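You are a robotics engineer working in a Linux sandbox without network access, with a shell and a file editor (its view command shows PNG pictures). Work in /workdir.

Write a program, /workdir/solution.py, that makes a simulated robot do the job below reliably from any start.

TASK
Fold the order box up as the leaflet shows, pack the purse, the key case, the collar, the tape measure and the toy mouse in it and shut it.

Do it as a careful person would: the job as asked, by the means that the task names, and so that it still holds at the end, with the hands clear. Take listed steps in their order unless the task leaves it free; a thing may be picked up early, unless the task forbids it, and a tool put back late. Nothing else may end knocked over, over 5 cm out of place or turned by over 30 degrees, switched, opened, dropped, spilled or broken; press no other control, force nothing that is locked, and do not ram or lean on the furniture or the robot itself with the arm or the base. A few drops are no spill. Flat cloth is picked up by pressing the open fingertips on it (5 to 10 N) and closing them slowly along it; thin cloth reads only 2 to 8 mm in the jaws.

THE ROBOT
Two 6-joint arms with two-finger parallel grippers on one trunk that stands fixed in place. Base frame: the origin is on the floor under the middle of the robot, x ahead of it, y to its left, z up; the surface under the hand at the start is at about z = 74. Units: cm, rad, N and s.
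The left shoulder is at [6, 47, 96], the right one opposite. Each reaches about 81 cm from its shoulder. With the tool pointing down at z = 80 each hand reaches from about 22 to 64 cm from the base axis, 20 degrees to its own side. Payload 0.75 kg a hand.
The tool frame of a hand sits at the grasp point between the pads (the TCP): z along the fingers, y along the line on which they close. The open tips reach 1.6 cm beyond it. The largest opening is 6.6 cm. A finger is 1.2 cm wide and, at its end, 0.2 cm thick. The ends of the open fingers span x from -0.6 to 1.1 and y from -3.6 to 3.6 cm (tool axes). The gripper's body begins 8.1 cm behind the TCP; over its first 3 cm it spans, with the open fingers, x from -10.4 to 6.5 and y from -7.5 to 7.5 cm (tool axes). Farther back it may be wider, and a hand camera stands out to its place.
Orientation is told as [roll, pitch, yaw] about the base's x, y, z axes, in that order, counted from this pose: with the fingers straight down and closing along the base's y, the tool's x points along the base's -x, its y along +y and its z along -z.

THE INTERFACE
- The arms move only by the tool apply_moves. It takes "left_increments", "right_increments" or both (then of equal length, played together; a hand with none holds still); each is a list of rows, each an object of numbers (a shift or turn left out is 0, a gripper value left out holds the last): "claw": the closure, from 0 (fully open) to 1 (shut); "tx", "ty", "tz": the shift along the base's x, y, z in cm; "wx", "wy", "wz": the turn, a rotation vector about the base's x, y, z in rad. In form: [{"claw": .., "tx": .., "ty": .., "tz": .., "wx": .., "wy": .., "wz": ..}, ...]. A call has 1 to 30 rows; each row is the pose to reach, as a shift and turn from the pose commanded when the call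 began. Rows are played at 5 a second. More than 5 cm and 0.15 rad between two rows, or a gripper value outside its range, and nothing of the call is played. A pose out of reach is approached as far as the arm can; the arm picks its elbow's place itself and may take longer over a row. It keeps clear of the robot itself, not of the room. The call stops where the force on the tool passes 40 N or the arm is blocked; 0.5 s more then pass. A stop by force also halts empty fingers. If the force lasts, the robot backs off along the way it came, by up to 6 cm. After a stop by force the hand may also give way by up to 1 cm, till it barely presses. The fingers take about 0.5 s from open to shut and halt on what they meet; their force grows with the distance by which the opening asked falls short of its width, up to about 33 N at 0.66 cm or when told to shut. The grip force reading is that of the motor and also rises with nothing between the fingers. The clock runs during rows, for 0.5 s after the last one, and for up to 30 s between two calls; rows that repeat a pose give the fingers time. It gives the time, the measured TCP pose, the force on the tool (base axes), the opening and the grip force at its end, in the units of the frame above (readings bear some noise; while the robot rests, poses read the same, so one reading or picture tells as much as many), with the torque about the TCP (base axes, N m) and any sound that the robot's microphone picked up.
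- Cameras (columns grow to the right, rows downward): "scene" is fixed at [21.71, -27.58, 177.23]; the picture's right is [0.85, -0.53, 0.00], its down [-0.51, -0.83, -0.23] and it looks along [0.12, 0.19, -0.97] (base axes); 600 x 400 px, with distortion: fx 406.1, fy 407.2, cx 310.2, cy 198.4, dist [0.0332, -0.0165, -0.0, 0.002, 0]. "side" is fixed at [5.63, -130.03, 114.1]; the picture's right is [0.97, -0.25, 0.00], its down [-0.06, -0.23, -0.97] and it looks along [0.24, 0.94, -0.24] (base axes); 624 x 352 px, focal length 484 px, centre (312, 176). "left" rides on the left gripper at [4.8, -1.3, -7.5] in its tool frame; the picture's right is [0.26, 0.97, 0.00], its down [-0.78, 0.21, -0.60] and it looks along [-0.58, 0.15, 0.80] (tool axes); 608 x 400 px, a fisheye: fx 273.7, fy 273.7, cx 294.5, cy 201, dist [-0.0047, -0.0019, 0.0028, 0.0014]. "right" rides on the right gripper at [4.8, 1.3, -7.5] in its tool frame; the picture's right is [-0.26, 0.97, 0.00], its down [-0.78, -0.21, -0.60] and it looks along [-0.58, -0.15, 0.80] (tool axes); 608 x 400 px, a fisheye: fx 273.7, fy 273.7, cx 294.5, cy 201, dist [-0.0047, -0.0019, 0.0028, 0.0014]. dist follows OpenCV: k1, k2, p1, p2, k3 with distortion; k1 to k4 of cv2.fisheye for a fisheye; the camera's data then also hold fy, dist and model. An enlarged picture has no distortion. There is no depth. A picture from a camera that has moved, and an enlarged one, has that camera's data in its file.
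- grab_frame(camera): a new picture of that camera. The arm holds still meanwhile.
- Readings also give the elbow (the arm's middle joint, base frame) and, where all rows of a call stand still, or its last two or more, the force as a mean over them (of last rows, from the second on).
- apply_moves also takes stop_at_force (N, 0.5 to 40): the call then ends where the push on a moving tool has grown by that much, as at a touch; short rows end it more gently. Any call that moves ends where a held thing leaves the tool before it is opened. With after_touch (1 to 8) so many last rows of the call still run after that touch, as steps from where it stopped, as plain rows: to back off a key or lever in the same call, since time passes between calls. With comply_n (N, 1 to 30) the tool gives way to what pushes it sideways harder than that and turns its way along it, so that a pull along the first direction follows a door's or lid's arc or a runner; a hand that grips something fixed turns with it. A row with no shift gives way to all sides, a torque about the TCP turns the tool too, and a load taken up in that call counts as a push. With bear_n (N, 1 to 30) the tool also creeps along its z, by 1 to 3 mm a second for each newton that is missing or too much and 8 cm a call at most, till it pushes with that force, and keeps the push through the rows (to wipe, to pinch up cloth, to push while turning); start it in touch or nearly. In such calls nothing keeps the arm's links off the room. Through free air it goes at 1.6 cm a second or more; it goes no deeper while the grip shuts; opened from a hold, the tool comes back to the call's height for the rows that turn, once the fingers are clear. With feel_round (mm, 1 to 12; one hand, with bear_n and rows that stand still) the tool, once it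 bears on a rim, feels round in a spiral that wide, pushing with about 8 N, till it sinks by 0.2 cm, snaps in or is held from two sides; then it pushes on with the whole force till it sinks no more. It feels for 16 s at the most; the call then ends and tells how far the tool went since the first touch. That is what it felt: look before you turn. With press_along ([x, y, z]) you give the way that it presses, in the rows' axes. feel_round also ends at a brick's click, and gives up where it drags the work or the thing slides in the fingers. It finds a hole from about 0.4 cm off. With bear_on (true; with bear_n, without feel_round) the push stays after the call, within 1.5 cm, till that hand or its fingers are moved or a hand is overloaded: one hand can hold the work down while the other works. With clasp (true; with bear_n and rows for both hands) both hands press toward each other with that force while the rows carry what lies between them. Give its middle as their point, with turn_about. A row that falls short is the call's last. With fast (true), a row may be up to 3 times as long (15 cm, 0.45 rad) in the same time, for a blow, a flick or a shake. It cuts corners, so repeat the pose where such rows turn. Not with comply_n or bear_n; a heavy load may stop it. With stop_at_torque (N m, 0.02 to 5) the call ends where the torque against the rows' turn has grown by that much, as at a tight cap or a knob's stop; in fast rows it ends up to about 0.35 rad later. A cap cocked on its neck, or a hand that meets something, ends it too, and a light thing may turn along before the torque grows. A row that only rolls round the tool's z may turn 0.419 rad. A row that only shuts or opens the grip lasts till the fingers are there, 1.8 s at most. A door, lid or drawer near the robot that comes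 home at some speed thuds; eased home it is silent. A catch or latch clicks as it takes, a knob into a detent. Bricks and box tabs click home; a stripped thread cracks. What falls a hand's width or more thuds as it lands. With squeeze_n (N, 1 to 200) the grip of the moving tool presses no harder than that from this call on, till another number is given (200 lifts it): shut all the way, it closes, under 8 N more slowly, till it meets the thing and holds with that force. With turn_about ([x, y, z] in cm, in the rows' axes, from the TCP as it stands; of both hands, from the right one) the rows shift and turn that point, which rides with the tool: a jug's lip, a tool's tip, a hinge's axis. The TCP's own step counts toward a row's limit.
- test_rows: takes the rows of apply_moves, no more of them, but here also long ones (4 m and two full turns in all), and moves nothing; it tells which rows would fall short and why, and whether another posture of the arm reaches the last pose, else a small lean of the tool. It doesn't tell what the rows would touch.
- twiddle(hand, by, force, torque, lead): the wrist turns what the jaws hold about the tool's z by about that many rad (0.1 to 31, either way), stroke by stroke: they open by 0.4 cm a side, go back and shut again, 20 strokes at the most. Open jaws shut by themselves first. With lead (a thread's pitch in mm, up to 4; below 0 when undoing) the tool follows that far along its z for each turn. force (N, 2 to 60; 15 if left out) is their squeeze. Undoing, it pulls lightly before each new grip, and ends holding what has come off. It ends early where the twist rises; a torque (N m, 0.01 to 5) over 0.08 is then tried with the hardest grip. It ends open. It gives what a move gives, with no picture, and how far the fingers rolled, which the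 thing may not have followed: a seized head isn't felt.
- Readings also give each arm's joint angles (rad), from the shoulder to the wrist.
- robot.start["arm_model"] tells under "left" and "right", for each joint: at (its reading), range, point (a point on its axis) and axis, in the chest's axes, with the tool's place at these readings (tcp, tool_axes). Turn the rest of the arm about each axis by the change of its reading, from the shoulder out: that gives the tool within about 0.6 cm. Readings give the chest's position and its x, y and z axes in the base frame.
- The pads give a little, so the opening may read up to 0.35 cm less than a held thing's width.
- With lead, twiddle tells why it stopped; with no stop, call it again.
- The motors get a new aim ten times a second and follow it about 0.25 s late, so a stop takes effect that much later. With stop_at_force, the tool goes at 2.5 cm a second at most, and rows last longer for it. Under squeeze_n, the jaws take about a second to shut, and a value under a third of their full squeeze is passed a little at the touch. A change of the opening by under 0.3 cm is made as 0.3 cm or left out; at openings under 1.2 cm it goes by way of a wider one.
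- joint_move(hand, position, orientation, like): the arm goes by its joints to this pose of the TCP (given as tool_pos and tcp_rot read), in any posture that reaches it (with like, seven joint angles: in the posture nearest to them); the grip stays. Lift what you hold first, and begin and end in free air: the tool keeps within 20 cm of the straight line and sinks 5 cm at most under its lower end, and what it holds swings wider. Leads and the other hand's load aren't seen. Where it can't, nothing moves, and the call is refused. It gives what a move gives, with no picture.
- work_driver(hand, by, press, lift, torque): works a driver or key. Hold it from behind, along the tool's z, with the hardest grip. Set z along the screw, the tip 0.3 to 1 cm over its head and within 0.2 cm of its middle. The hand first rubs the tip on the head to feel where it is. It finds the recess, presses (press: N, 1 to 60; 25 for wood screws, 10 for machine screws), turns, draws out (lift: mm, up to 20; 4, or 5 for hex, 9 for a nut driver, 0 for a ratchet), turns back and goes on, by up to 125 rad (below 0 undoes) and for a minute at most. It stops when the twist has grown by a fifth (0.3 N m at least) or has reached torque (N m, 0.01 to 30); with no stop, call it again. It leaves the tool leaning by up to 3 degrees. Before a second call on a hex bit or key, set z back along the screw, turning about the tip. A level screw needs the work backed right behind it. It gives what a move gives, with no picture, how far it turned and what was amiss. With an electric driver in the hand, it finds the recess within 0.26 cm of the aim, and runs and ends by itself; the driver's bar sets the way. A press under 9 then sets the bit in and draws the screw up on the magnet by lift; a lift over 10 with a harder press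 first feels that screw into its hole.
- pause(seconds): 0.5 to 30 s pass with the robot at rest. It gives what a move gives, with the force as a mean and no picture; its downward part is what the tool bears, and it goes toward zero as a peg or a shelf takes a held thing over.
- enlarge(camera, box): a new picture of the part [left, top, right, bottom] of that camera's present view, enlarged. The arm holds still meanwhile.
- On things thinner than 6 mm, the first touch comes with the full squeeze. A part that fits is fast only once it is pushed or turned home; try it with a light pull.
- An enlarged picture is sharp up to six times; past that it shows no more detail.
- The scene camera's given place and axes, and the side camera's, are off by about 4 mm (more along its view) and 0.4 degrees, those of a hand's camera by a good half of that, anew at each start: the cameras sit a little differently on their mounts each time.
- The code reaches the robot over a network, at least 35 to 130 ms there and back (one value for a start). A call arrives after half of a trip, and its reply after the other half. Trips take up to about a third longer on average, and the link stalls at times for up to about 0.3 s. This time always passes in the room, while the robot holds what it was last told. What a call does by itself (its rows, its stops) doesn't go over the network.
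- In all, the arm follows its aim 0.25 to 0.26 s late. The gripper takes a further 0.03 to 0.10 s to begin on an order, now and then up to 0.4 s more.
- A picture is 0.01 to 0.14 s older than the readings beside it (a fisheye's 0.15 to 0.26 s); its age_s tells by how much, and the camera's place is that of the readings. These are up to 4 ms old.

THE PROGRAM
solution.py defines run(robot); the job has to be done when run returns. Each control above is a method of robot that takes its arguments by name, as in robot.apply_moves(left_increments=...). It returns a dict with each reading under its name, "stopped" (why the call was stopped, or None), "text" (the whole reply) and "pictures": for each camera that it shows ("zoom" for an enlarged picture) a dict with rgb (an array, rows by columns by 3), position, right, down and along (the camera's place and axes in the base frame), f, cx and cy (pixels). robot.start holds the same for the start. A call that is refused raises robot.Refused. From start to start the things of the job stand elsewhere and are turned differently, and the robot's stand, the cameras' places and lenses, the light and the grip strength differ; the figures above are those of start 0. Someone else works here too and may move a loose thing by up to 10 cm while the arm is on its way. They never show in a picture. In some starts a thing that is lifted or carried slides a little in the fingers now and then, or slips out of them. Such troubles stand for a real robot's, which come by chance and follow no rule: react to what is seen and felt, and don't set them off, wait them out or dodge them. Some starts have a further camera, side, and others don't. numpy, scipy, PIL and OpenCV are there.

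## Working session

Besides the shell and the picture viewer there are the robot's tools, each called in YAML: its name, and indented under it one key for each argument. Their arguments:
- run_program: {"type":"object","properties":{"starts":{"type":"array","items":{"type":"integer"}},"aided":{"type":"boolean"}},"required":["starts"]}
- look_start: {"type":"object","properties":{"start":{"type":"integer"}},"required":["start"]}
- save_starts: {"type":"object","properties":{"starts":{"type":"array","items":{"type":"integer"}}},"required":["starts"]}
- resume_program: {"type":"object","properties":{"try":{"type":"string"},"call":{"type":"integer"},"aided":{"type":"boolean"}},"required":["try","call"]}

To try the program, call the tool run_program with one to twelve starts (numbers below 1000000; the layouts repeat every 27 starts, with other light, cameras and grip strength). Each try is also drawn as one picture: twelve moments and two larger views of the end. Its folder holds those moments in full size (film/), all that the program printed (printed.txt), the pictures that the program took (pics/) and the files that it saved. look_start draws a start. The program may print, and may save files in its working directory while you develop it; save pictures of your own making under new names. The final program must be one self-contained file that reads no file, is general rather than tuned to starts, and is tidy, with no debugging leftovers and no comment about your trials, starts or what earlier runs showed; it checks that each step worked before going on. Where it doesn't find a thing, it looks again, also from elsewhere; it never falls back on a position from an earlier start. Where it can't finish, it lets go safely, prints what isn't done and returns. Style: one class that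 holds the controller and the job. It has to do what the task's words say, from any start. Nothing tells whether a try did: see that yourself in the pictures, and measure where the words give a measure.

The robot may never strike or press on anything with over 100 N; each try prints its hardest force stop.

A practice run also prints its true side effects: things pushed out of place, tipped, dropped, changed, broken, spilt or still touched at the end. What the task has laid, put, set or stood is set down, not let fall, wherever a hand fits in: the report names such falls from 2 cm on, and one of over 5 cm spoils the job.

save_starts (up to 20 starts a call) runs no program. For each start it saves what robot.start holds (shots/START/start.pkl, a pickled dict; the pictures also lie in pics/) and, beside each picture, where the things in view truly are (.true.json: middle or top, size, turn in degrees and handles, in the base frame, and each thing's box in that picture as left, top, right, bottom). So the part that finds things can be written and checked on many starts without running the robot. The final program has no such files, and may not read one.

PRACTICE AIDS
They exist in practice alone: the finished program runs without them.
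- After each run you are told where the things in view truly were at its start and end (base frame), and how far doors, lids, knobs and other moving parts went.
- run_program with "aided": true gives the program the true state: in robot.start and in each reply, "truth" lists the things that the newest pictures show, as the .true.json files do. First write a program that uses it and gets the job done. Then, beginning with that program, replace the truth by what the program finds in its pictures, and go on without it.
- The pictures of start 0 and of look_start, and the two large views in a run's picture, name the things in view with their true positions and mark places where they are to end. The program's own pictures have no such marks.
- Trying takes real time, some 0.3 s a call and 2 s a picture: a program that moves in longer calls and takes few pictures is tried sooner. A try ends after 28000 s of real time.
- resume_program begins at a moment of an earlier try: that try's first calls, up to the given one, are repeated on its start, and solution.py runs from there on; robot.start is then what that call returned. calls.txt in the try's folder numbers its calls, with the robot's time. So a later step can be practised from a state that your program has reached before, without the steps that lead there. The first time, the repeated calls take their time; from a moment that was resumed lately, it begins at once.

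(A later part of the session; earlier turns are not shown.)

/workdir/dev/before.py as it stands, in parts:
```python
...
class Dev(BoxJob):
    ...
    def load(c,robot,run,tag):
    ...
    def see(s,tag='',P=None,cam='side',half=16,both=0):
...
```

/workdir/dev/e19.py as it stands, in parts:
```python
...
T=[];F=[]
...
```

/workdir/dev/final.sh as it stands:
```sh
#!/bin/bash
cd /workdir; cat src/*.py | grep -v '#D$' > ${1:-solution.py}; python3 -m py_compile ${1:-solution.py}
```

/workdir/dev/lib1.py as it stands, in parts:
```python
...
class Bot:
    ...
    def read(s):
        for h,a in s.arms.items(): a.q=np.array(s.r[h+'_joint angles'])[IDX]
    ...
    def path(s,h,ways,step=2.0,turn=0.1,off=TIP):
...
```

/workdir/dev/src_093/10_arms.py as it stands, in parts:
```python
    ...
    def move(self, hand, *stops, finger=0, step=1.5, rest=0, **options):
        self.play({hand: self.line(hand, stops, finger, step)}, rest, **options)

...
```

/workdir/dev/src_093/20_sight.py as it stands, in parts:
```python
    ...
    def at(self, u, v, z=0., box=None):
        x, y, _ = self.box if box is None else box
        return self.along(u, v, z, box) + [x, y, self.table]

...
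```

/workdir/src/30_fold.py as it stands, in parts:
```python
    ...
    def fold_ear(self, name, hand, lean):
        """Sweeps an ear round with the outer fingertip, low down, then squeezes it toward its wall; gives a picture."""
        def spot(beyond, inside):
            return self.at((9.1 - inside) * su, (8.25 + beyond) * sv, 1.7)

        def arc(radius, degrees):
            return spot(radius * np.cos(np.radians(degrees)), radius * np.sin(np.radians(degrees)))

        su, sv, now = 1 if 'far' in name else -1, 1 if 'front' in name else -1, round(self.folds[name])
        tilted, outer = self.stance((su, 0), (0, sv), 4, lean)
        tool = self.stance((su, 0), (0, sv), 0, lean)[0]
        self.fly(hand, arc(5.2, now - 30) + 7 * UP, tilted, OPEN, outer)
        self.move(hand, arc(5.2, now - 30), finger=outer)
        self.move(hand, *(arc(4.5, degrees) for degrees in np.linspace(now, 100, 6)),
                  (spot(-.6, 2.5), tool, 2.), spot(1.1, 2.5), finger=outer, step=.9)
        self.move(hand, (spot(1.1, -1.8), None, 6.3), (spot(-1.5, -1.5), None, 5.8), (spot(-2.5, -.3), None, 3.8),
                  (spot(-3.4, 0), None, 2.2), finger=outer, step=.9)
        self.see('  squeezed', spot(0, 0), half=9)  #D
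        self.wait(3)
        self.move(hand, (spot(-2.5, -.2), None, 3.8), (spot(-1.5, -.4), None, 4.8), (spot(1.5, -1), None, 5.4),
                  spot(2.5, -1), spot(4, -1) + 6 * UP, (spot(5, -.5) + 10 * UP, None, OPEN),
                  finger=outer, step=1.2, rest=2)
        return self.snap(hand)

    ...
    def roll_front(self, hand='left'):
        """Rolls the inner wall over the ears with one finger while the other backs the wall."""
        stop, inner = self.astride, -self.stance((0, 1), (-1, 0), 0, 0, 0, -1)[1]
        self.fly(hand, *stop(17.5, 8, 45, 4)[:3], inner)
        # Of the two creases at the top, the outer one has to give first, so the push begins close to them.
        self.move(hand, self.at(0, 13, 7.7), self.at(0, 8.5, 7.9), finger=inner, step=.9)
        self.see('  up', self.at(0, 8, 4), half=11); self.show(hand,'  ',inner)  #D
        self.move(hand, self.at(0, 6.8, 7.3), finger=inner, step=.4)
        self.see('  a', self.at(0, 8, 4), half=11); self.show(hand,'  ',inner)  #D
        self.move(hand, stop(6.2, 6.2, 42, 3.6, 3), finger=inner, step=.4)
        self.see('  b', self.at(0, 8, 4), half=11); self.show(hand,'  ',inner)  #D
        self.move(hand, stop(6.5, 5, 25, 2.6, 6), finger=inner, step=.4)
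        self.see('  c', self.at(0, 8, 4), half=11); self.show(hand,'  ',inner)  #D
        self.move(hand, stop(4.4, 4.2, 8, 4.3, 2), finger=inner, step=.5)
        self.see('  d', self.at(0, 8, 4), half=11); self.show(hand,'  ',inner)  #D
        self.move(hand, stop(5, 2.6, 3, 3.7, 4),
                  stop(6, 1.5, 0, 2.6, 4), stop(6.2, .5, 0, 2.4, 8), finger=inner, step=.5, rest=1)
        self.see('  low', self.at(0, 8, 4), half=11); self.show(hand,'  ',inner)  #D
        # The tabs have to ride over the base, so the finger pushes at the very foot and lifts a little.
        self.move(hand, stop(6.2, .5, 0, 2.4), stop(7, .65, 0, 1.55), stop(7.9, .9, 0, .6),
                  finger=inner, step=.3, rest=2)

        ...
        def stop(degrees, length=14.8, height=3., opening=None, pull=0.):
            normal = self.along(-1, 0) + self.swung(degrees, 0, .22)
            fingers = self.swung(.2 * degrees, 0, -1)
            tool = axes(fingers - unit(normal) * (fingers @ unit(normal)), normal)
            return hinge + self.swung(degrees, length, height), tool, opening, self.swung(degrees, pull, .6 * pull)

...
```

```bash
cd /workdir; cat src/25_goods.py; cat dev/x9.py; cat dev/lib.py; ls runs | tail -40
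```

```text
    # ---------------------------------------------------------------- the goods

    def footprint(self, panels):
        return self.silhouette([(corners[:, 1::-1] - [-75, 10]) * 2 for corners in panels], plan(2).shape)

    def off_box(self):
        """How far each point of the plan is from the box."""
        return ndimage.distance_transform_edt(1 - self.footprint(self.panels())) / 2

    def map_table(self):
        """Notes how high things stand about the table, and finds the goods; the hands are parked."""
        cam, grid = self.overhead(), plan(2)
        self.balance(cam)
        tint, light = self.tints(cam, grid)
        share = np.clip((tint - WOOD) @ (MAT - WOOD) / ((MAT - WOOD) ** 2).sum(), 0, 1)
        foreign = np.linalg.norm(tint - WOOD - share[..., None] * (MAT - WOOD), axis=-1) > .12
        spotted = contrast(tint, light, 11) > .09
        bare = self.off_box() > 1.3
        bulky = ndimage.binary_opening(foreign & bare, np.ones((12, 12)))
        behind = ndimage.median_filter(foreign, 7) & bare & (grid[..., 0] > 52)
        leaflets = ndimage.binary_opening(behind, np.ones((17, 5)))
        self.heights = np.maximum(4.2 * bulky, np.minimum(27, np.maximum.accumulate(leaflets, 0).cumsum(0)))
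        self.heights[grid[..., 0] < 18] = 12
        self.leaflet = grid[leaflets & (np.abs(grid[..., 1] + 17) < 25), 0].min(initial=99)
        self.find(*GOODS)
        for x, y, _ in self.goods.values():
            bare &= np.linalg.norm(grid - [x, y], axis=-1) > 3.8
        small = ndimage.binary_opening((foreign | spotted) & bare, np.ones((2, 2)))
        self.heights = np.maximum(self.heights, 2.5 * small)

    @staticmethod
    def read_plan(values, points):
        return ndimage.map_coordinates(values, np.moveaxis((points[..., :2] - [10, -75]) * 2, -1, 0),
                                       order=1, mode='nearest')

    def relief(self, name):
        """The heights over the plan of all but this good."""
        grid, heights = plan(2), self.heights.copy()
        for other, (x, y, yaw) in self.goods.items():
            if other != name:
                heights = np.maximum(heights, 2 * (self.outside(other, grid - [x, y], yaw) < .1))
        if self.standing:
            u, v, _ = np.moveaxis(self.local(np.insert(grid, 2, 0, -1)), -1, 0)
            walls = np.abs(np.maximum(np.abs(u) - 9.1, np.abs(v) - 8.2)) < .3
            lid = (np.abs(u) < 9.4) & (-30 < v) & (v < -8.4)
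            return np.maximum(heights, np.where(lid, -.7 * v - 2, 5.6 * walls))
        for corners in self.panels():
            heights = np.maximum(heights, (corners[:, 2].max() - self.table) * self.footprint([corners]))
        return heights

    @staticmethod
    def outside(name, offsets, yaw):
        """How far these offsets from a good's middle lie outside its outline."""
        good, offsets = GOODS[name], offsets + 1e-6
        share = np.linalg.norm(offsets @ turn(yaw * UP)[:2, :2] / good.size * 2, ord=good.squareness, axis=-1)
        return np.linalg.norm(offsets, axis=-1) * (1 - 1 / share)

    def spot(self, cam, name, middle, reach):
        """Seeks a good by colour and outline in a picture, that far round a point of the plan; True if it was found."""
        def directions(values):
            """The slope's angle, doubled, and its square."""
            dx, dy = np.gradient(values, 1 / scale, axis=(0, 1))
            xx, yy, xy = ((one * other).sum(-1, keepdims=True) for one, other in ((dx, dx), (dy, dy), (dx, dy)))
            return np.dstack([xx - yy, 2 * xy]), xx + yy

        good, scale = GOODS[name], 4 if reach > 15 else 8
        grid = plan(scale, np.subtract(middle, reach + 4), np.add(middle, reach + 4))
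        tint, light = self.tints(cam, grid, 1.)
        alike = (np.clip(3.5 * (1 - np.linalg.norm(tint - good.colour, axis=-1) / good.spread), 0, 1)
                 * (good.light[0] < light) * (light < good.light[1]))
        edges, strength = directions(cv2.GaussianBlur(np.dstack([tint, .3 * np.log(light)]), (0, 0), .1 * scale))
        edges /= np.maximum(strength, .01)
        ears = np.clip((tint - [.11, -.1]) / .07, 0, 1).prod(-1) * (light > .5) * (name == 'toy mouse')
        ears -= ndimage.grey_opening(ears, int(1.3 * scale))
        offsets, best = plan(scale, (-4, -4), (4.01, 4.01)), (.46, None)
        for yaw in np.radians(np.arange(0, 180 if good.size[0] > good.size[1] else 1, 24 / scale)):
            off = self.outside(name, offsets, yaw)
            inside, rim = (off < 0) & (off > (-.9 if name == 'collar' else -9)), np.abs(off[..., None]) < .15
            outline = np.divide(*directions(off[..., None]), where=rim, out=np.zeros_like(offsets))
            score = match(np.maximum(alike, ears), inside / inside.sum()) * match(edges, outline / rim.sum())
            if name == 'toy mouse' and reach > 5:       # its pink ears tell it from shadows and other grey things
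                score -= np.maximum(0, .3 - 2 * match(ears, inside) / scale ** 2)
            if score.max() > best[0]:
                row, column = np.unravel_index(score.argmax(), score.shape)
                best = score.max(), np.r_[grid[row + 4 * scale, column + 4 * scale], yaw]
        self.score = best[0]  #D
        if best[1] is not None:
            self.goods[name] = best[1]
        return best[1] is not None

    def find(self, *names):
        """Finds goods anywhere on the table: from above, and failing that with the left hand's camera."""
        def pictures():
            for x, y, radius in ((34, 12, 20), (58, 12, 20), (46, -10, 22), (46, 32, 22), (46, 0, 45)):
                yield self.overhead(np.array([x, y, self.table]), radius)
            for x, y in ((58, 18), (44, 8), (36, 22), (48, 34), (48, -2), (34, -5)):
                point = np.array([x, y, self.table + 15])
                self.fly('left', point, self.leaning('left', point, 25), OPEN, rest=2)
                yield self.snap('left')

        for cam in pictures():
            names = [name for name in names if not self.spot(cam, name, (47, 5), 36)]
            if not names:
                return
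        raise Trouble(f'the {" and the ".join(names)} is not to be seen')

    def approach(self, hands, name, point, closings, height=.9, like=None):
        """The best way for a hand to be round a good at a point: clear of other things and within reach.

        closings are (direction, the good's width that way, cost); like is a lean to keep near to.
        """
        heights, ways = ndimage.maximum_filter(self.relief(name), 3), []
        leans, tilts = (0, 8, -8, 16, -16, 23, -23, 29, -29, 34, -34, 39, -39, -44), (0, 7, -7, 14, -14)
        for (yaw, width, cost), lean, tilt, flip in itertools.product(closings, leans, tilts, (0, np.pi)):
            tool = turn((yaw + flip - np.pi / 2) * UP) @ turn([np.radians(tilt), 0, 0])
            tool = tool @ turn([0, np.radians(lean), 0]) @ HOME
            opening = min(OPEN, width + (2 if like is None else 1))
            low = .3 + .6 * abs(tool[2, 0]) + width / 2 * abs(tool[2, 1])
            tip = np.r_[point[:2], self.table + height] + tool[:, 2] * (.9 - low) / -tool[2, 2]
            hull = tip + (np.r_[FINGERS + np.sign(FINGERS) * [0, opening / 2, 0], BODY] - TIP) @ tool.T
            room = self.read_plan(heights, hull)
            clash = np.max(np.where(room > .5, room + .6, 0) + self.table - hull[:, 2], initial=0)
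            clash += np.max(self.table + 2.2 - hull[len(FINGERS):, 2], initial=0)
            cost += abs(lean) + 3 * abs(tilt) + 25 * clash + (0 if like is None else 1.2 * abs(lean - like))
            for hand in hands:
                swing = np.linalg.norm(rotvec(tool @ self.arms[hand].goal[1].T))
                ways.append(SimpleNamespace(hand=hand, tip=tip, tool=tool, yaw=yaw, width=width, opening=opening,
                                            lean=lean, cost=cost + 2 * swing + 40 * (hand == 'right')))
        for way in sorted(ways, key=lambda way: way.cost):
            if self.reaches(way.hand, way.tip, way.tool):
                return way
        raise Trouble(f'no hand reaches the {name} at {np.round(point[:2])}')

    def grasp(self, name):
        """The best way to take a good as it lies."""
        place, (length, width) = self.goods[name], GOODS[name].size
        across = place[2] + np.pi / 2
        closings = {'purse': [(across, width, 0), (place[2], length, 8)],
                    'key case': [(across, width, 0), (place[2], length, 45)],
                    'toy mouse': [(across + off, width + 2 * off ** 2, 250 * off ** 2)
                                  for off in (0, .2, -.2, .45, -.45)]}
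        all_round = [(yaw, width, 0) for yaw in np.arange(12) * np.pi / 12]
        return self.approach(HANDS, name, place, closings.get(name, all_round))

    def pick(self, name):
        """Takes hold of a good, looking at it once more from close above; gives the way it is held."""
        was, way = self.goods[name], self.grasp(name)
        self.fly(way.hand, way.tip - 8.5 * way.tool[:, 2], way.tool, OPEN, rest=2)
        cam = self.snap(way.hand)
        seen = self.spot(cam, name, was[:2], 5)
        shift, swing = np.r_[self.goods[name][:2] - was[:2], 0], np.sin(self.goods[name][2] - was[2])
        steep = np.linalg.norm(cam.position[:2] - was[:2]) < .55 * (cam.position[2] - self.table)
        print('  pick', name, way.hand, 'lean', way.lean, 'w', round(way.width, 1), 'shift', shift[:2], round(swing * 57), 'score', round(self.score, 2), 'steep' * int(steep))  #D
        if not seen or np.linalg.norm(shift) > (1 if steep else 1.8) or abs(swing) > (.3 if steep else .5):
            raise Trouble(f'the {name} has moved')
        way.tip = way.tip + shift * steep       # a slanting view is less exact than that from overhead
        self.move(way.hand, (way.tip - 3 * way.tool[:, 2], None, way.opening), step=2)
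        self.move(way.hand, way.tip, step=.8, rest=1)
        self.watch(name, way, 'down')  #D
        way.width, expected = self.grip(way.hand, 0, 8 if name == 'toy mouse' else 14, 2), way.width
        print('  width', way.width)  #D
        if not GOODS[name].size[1] - .7 < way.width < expected + .8:
            raise Trouble(f'the {name} is not in the fingers')
        return way

    def set_down(self, name, held, point, closings):
        """Carries a held good to a point, no higher than need be, and sets it down."""
        hand, heights = held.hand, ndimage.maximum_filter(self.relief(name), 17)
        way = self.approach([hand], name, point, [(yaw, held.width, 0) for yaw in closings], like=held.lean)
        track, tools, *_ = map(np.array, zip(*self.flight(hand, way.tip, way.tool, step=1)))
        tilts = np.linalg.norm((tools @ held.tool[2])[:, :2], axis=1)       # of the good, along the track
        lift = (np.max(np.clip(self.read_plan(heights, track), 2, 6.5) + 2.8 * tilts) + 1.1) * UP
        way.tip = way.tip + (.05 + tilts[-1]) * UP
        print('  put', name, np.round(point[:2], 1), 'lean', way.lean, 'lift', lift[2].round(1))  #D
        self.carrying = True
        self.move(hand, held.tip + lift, step=1.2)
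        self.play({hand: self.flight(hand, way.tip + lift, way.tool, step=2.5)})
        self.move(hand, way.tip + 1.2 * UP, step=1.5)
        self.move(hand, (way.tip, None, None, -1.5 * UP), step=.5, rest=1)
        self.carrying = False
        self.goods[name][:2] = point[:2]
        self.grip(hand, min(OPEN, held.width + 1.1), 200, 2)
        self.move(hand, (way.tip - 3 * way.tool[:, 2], None, None, FREE), way.tip - 6 * way.tool[:, 2],
                  (way.tip - 9 * way.tool[:, 2], None, OPEN))

    def free_spot(self, name, hand):
        """A clear place for a good: beside the work, or, for the right hand, where the left one can take it over."""
        grid = plan(2)
        x, y = np.moveaxis(grid, -1, 0)
        room = ndimage.distance_transform_edt(self.relief(name) < .5) / 2
        far = {side: np.linalg.norm(grid - arm.point[1, :2], axis=-1) for side, arm in self.arms.items()}
        cost = (20 * np.maximum(0, GOODS[name].size[0] / 2 + 1.3 - room) + 1.5 * np.maximum(0, 5.5 - room)
                + .2 * np.linalg.norm(grid - [46, 18], axis=-1) + .5 * np.maximum(0, far[hand] - 58)
                + np.maximum(0, 11 - ndimage.distance_transform_edt(self.heights < 5) / 2))
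        if hand == 'left':
            cost += 30 * (self.off_box() < 3.5) + 5 * np.maximum(0, np.interp(x, *WORK) + 2.5 - y)
        else:
            cost += (30 if self.standing else 3) * (self.off_box() < 3.5) + 2 * np.maximum(0, far['left'] - 57)
        cost[(far[hand] > 64) | (far[hand] < 30) | (x < 31)] = np.inf
        return grid[np.unravel_index(cost.argmin(), cost.shape)]

    def still_near(self, name, reach):
        """Looks for a good from above, that far round where it was last; True if it is there."""
        self.park(*HANDS)
        was = self.goods[name][:2]
        return self.spot(self.overhead(np.r_[was, self.table], 13), name, was, reach)

    def lies_right(self, name, in_box):
        """Looks for a good; True if it lies in the box, or else clear of the folding and handy to the left hand."""
        if in_box:
            self.park(*HANDS)
            self.look()
        was = self.goods[name][:2]  #D
        if not self.still_near(name, 10):
            self.find(name)
            self.park(*HANDS)
        x, y, yaw = self.goods[name]
        print('  see', name, self.goods[name][:2] - was, round(self.score, 2))  #D
        if not in_box:
            clear = y > np.interp(x, *WORK) and self.read_plan(self.off_box(), np.array([[x, y]])) > 2.6
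            return clear and self.grasp(name).hand == 'left'
        rim = plan(4, (-3, -3), (3, 3))
        u, v, _ = self.local(np.insert(rim[self.outside(name, rim, yaw) < 0] + [x, y], 2, 0, -1)).T
        return np.abs(u).max() < 8.2 and -8.2 < v.min() and v.max() < 7.2

    def bring(self, name, into_box):
        """Sees to it that a good lies in the box, or else out of the way; gives the number of tries that this took."""
        fallen = False
        for tries in range(10):
            if self.lies_right(name, into_box) and not fallen:
                return tries
            fallen = False
            try:
                held = self.pick(name)
                if into_box and held.hand == 'left' and held.width < 5.2:
                    across = self.box[2] + (0 if name == 'toy mouse' else np.pi / 2)
                    self.set_down(name, held, self.at(*GOODS[name].slot), [across])
                else:
                    self.set_down(name, held, self.free_spot(name, held.hand), np.radians(range(0, 180, 20)))
            except Trouble as trouble:
                fallen = self.carrying
                self.recover(trouble)
        raise Trouble(f'the {name} is not {"in the box" if into_box else "out of the way"}')


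def old_roll(self, hand='left'):
    def stop(v, z, tilt, opening, newtons=0.):
        return self.at(0, v, z), self.stance((0, 1), (-1, 0), tilt, 14, 0, -1)[0], opening, -newtons * UP
    inner = -self.stance((0, 1), (-1, 0), 0, 0, 0, -1)[1]
    self.fly(hand, *stop(17.5, 8, 12, 5.4)[:3], inner)
    self.move(hand, self.at(0, 14, 8), self.at(0, 10.5, 9.2),finger=inner, step=.9)
    for k,s in enumerate([stop(8.4, 9.5, 12, 5.6),stop(6.4, 9.7, 12, 5.6), stop(4.9, 8.7, 12, 5.6),stop(4, 7.2, 11, 5.6),stop(3.8, 5.6, 10, 5.2), stop(4.2, 4.2, 6, 4.5), stop(5, 2.6, 3, 3.7, 4),stop(6, 1.5, 0, 2.6, 4), stop(6.2, .5, 0, 2.4, 8)]):
        self.move(hand, s, finger=inner, step=.5); self.see(f'  {k}', self.at(0, 8, 4), half=14); self.show(hand,'  ',inner)
def begin(robot):
    j=Dev.load(robot,open('/workdir/dev/ref.txt').read().strip(),'turn_ears'); j.take(robot.start); j.verbose=1; j.only=('front wall','top','inner','side')
    for h,a in j.arms.items():
        p=j.forward(a,a.read); a.command,a.origin,a.lost,a.opening=a.read.copy(),(p.tcp,p.tool),True,j.width(h); j.settle(h)
    j.synchronise('right',3); j.park('left','right')
    j.look(); j.see('begin',j.at(0,8,4),half=11)
    j.hold('right', -3.6, 35, 0, 18)
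    return j
def run(robot):
    j=begin(robot)
    j.raise_front(); old_roll(j)
def run(robot):
    j=begin(robot)
    j.raise_front(); j.roll_front(); j.seat_front(); j.see('end',j.at(0,8,4),half=11); print('clicks',j.clicks)
import json,glob,numpy as np,cv2,sys,pickle,os
sys.dont_write_bytecode=True
exec(''.join(open(f).read() for f in sorted(glob.glob('/workdir/src/[0-8]*.py')))+open('/workdir/dev/devbase.py').read())
class Nothing:
    start={}; Refused=RuntimeError
def state(run,tag='a'):
    return Dev.load(Nothing(),run,tag)
def data(run):
    D=pickle.load(open(f'/workdir/runs/{run}/data.pkl','rb'))
    for k,c in D.items():
        if hasattr(c,'image'): c.image=c.image.astype(np.float32)
    return D
NAMES=('purse','key case','collar','tape measure','toy mouse')
def zoomcam(j,f):
    m=json.load(open(f[:-4]+'.json')); m['rgb']=cv2.imread(f)[...,::-1]
    c=j.camera(m); c.hand=None; c.given=(c.position,c.axes); return nudged(c,j.scene_error)
def zoom_after(run,j,cam):
    fs=sorted(glob.glob(f'/workdir/runs/{run}/pics/*.png'),key=lambda f:int(os.path.basename(f).split('_')[0]))
    for i,f in enumerate(fs):
        if f.endswith(cam.hand+'.png'):
            im=cv2.GaussianBlur(cv2.imread(f)[...,::-1].astype(np.float32),(0,0),.6)
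            if np.abs(im-cam.image).mean()<.6: break
    k=i+1
    while k+1<len(fs) and not fs[k+1].endswith(('left.png','right.png')) and not fs[k].endswith('zoom.png'): k+=1
    return fs[k]
def overlay(j,cam,scale=2):
    im=cv2.resize(cam.image[...,::-1].astype(np.uint8),None,fx=scale,fy=scale,interpolation=cv2.INTER_CUBIC)
    for p in project(cam,j.rim(j.panels())[0]): cv2.circle(im,tuple(int(x) for x in ((p+.5)*scale-.5).round()),1,(255,100,0),-1)
    found,px,out=j.edges(cam,j.panels(),4)
    for p in px: cv2.circle(im,tuple(int(x) for x in ((p+.5)*scale-.5).round()),1,(0,0,255),-1)
    return im
093_start88
093_start89
093_start90
093_start91
093_start93
093_start97
094_start89
094_start90
095_start89
096_start89
097_start90
098_start89
099_start89
100_start108
100_start109
100_start110
100_start112
100_start114
100_start116
100_start117
100_start119
100_start120
100_start122
100_start125
100_start126
101_start89
102_start101
102_start103
102_start104
102_start117
102_start125
102_start70
102_start89
102_start93
103_start117
104_start117
105_start117
106_start117
107_start117
108_start89
```

```bash
cd /workdir; cp -r src dev/src_108; dev/final.sh; cat > dev/walls.py <<'E'
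import pickle,glob,sys
sys.path.insert(0,'/workdir/dev')
for run in sorted(sum((glob.glob(f'/workdir/runs/{p}_*') for p in sys.argv[1:]),[])):
    out=[]
    for tag in ('raise_sides','turn_ears','lock_front'):
        try: st,n,T=pickle.load(open(f'{run}/st_{tag}.pkl','rb'))
        except Exception as e: out.append('-'); continue
        g=lambda k:T.get('order box '+k,{}).get('now',float('nan'))
        s=f"N{g('right side'):.1f} F{g('left side'):.1f}"
        if tag=='turn_ears': s+=' ears '+' '.join(f"{g(k):.0f}" for k in ('left back ear','right back ear','right front ear','left front ear'))
        out.append(s)
    print(run[-14:],' | '.join(out))
E
python3 dev/walls.py 102; grep -h -A40 '== raise_sides' runs/102_start117/log.txt | cut -c1-200 | head -60
```

```text
s/102_start101 N90.0 F89.7 | N88.3 F88.1 ears 87 86 89 87 | N90.0 F90.0
s/102_start103 N89.6 F89.6 | N88.0 F88.4 ears 87 87 88 87 | N90.0 F90.0
s/102_start104 N89.6 F90.3 | N87.8 F88.0 ears 88 87 88 87 | N89.9 F89.9
s/102_start117 N89.8 F89.9 | N85.5 F87.9 ears 87 87 89 88 | -
s/102_start125 N89.2 F90.0 | N89.1 F87.4 ears 88 88 90 88 | N89.9 F90.0
ns/102_start70 N89.0 F90.4 | N88.0 F89.0 ears 88 88 89 87 | N89.9 F89.9
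ns/102_start89 N89.0 F89.9 | N88.3 F88.7 ears 88 89 89 87 | N89.9 F90.0
ns/102_start93 N89.4 F90.0 | N88.1 F88.8 ears 88 88 88 87 | N90.0 F90.0
== raise_sides
  room []
look 309 t612 [41.05 -8.51  0.71] err [-0.58 -0.12] -0.3 q347/347
  tip angle 149 r 4.1 push 4.0
look 321 t660 [41.11 -8.4   1.  ] err [-0.61 -0.21] 0.0 q251/259 NW90/88 NFE-13/-0 NBE-13/0
JUDGE 3 near wall est [91] true [89.8]
SAVED j3 call 321 t 660.3
  tip angle 144 r 4.1 push 6.0
look 330 t700 [40.94 -8.4   0.4 ] err [-0.59 -0.22] 0.4 q213/219 FW90/91 FFE-14/-0 FBE-14?/-0
JUDGE 4 far wall est [90] true [89.9]
SAVED j4 call 330 t 700.5
SAVED raise_sides call 330 t 700.5
== turn_ears
look 339 t728 [40.89 -8.38  0.24] err [-0.54 -0.19] 0.2 q231/236 FW88/89 FBE87/88
JUDGE 5 far back ear est [88] true [87.0]
SAVED j5 call 339 t 728.4
look 348 t757 [40.97 -8.34  0.44] err [-0.56 -0.15] 0.4 q244/248 NBE88/88
JUDGE 6 near back ear est [88] true [87.5]
SAVED j6 call 348 t 756.7
look 362 t799 [40.93 -8.32  0.36] err [-0.6  -0.24] 0.4 q219/234 NW86/91 NFE89/88
JUDGE 7 near front ear est [88] true [88.8]
SAVED j7 call 362 t 799.1
look 371 t828 [40.8  -8.32  0.88] err [-0.63 -0.23] -0.1 q223/244 FFE88/89
JUDGE 8 far front ear est [84] true [87.6]
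SAVED j8 call 371 t 827.6
SAVED turn_ears call 371 t 827.6
== lock_front
  room []
look 379 t836 [40.56 -8.44  0.96] err [-0.57 -0.16] -0.0 q267/292
  up [40.9, -8.1, 74.1] 1 0 WT8 FW90 IW22 
  free [40.9, -8.1, 74.1] 1 0 FW48 IW13 
  up [40.9, -8.1, 74.1] 1 0 WT2 FW90 IW13 
   l tip [-0.02  8.58  7.04] err [-0.02  0.08 -0.06] F [-8.3  9.8  4.4] w 4.0 0.0
  a [40.9, -8.1, 74.1] 1 0 WT25 FW92 IW26 
   l tip [0.02 7.45 6.65] err [ 0.02  0.15 -0.05] F [-8.8 13.2  7.1] w 4.0 0.1
  b [40.9, -8.1, 74.1] 1 0 WT22 FW103 IW23 
   l tip [0.01 6.48 6.26] err [ 0.01 -0.22  0.36] F [-6.7  8.7  8.9] w 3.26 2.0
  c [40.9, -8.1, 74.1] 1 0 WT9 FW115 IW13 
   l tip [-0.05  6.52  5.38] err [-0.05 -0.08  0.28] F [-7.3 11.5 10.5] w 2.5 0.0
  d [41.0, -8.1, 74.1] 1 0 WT9 FW139 IW13 
   l tip [-0.02  5.1   3.52] err [-0.02  0.7  -0.68] F [-12.1  21.7   3.6] w 4.22 0.0
```

```bash
cd /workdir; python3 - <<'E'
p='src/30_fold.py'; s=open(p).read()
s=s.replace("""(spot(-1.5, -1.5), None, 5.8), (spot(-2.5, -.3), None, 3.8),
                  (spot(-3.4, 0), None, 2.2), finger=outer, step=.9)""","""(spot(-1.5, -1.4), None, 5.9), (spot(-2.5, -.05), None, 3.8),
                  (spot(-3.4, .25), None, 2.2), finger=outer, step=.9)""")
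s=s.replace("(spot(-2.5, -.2), None, 3.8), (spot(-1.5, -.4), None, 4.8)","(spot(-2.5, 0), None, 3.8), (spot(-1.5, -.3), None, 4.8)")
a=s.index("        self.move(hand, self.at(0, 13, 7.7), self.at(0, 8.5, 7.9)"); b=s.index("        self.move(hand, stop(5, 2.6, 3, 3.7, 4),")
s=s[:a]+"""        self.move(hand, self.at(0, 13, 7.7), self.at(0, 8.5, 7.9), finger=inner, step=.9)
        for pose in self.at(0, 6.8, 7.3), stop(6.2, 6.2, 42, 3.6, 3), stop(6.5, 5, 25, 2.6, 6), stop(4.4, 4.2, 8, 4.3, 2):
            self.move(hand, pose, finger=inner, step=.4)
            self.see('  roll', self.at(0, 8, 4), half=11)  #D
"""+s[b:]
open(p,'w').write(s)
E
grep -n "spot(-3.4" -B2 -A4 src/30_fold.py; dev/mk.sh x8
```

```text
171-                  (spot(-.6, 2.5), tool, 2.), spot(1.1, 2.5), finger=outer, step=.9)
172-        self.move(hand, (spot(1.1, -1.8), None, 6.3), (spot(-1.5, -1.4), None, 5.9), (spot(-2.5, -.05), None, 3.8),
173:                  (spot(-3.4, .25), None, 2.2), finger=outer, step=.9)
174-        self.see('  squeezed', spot(0, 0), half=9)  #D
175-        self.wait(3)
176-        self.move(hand, (spot(-2.5, 0), None, 3.8), (spot(-1.5, -.3), None, 4.8), (spot(1.5, -1), None, 5.4),
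177-                  spot(2.5, -1), spot(4, -1) + 6 * UP, (spot(5, -.5) + 10 * UP, None, OPEN),
```

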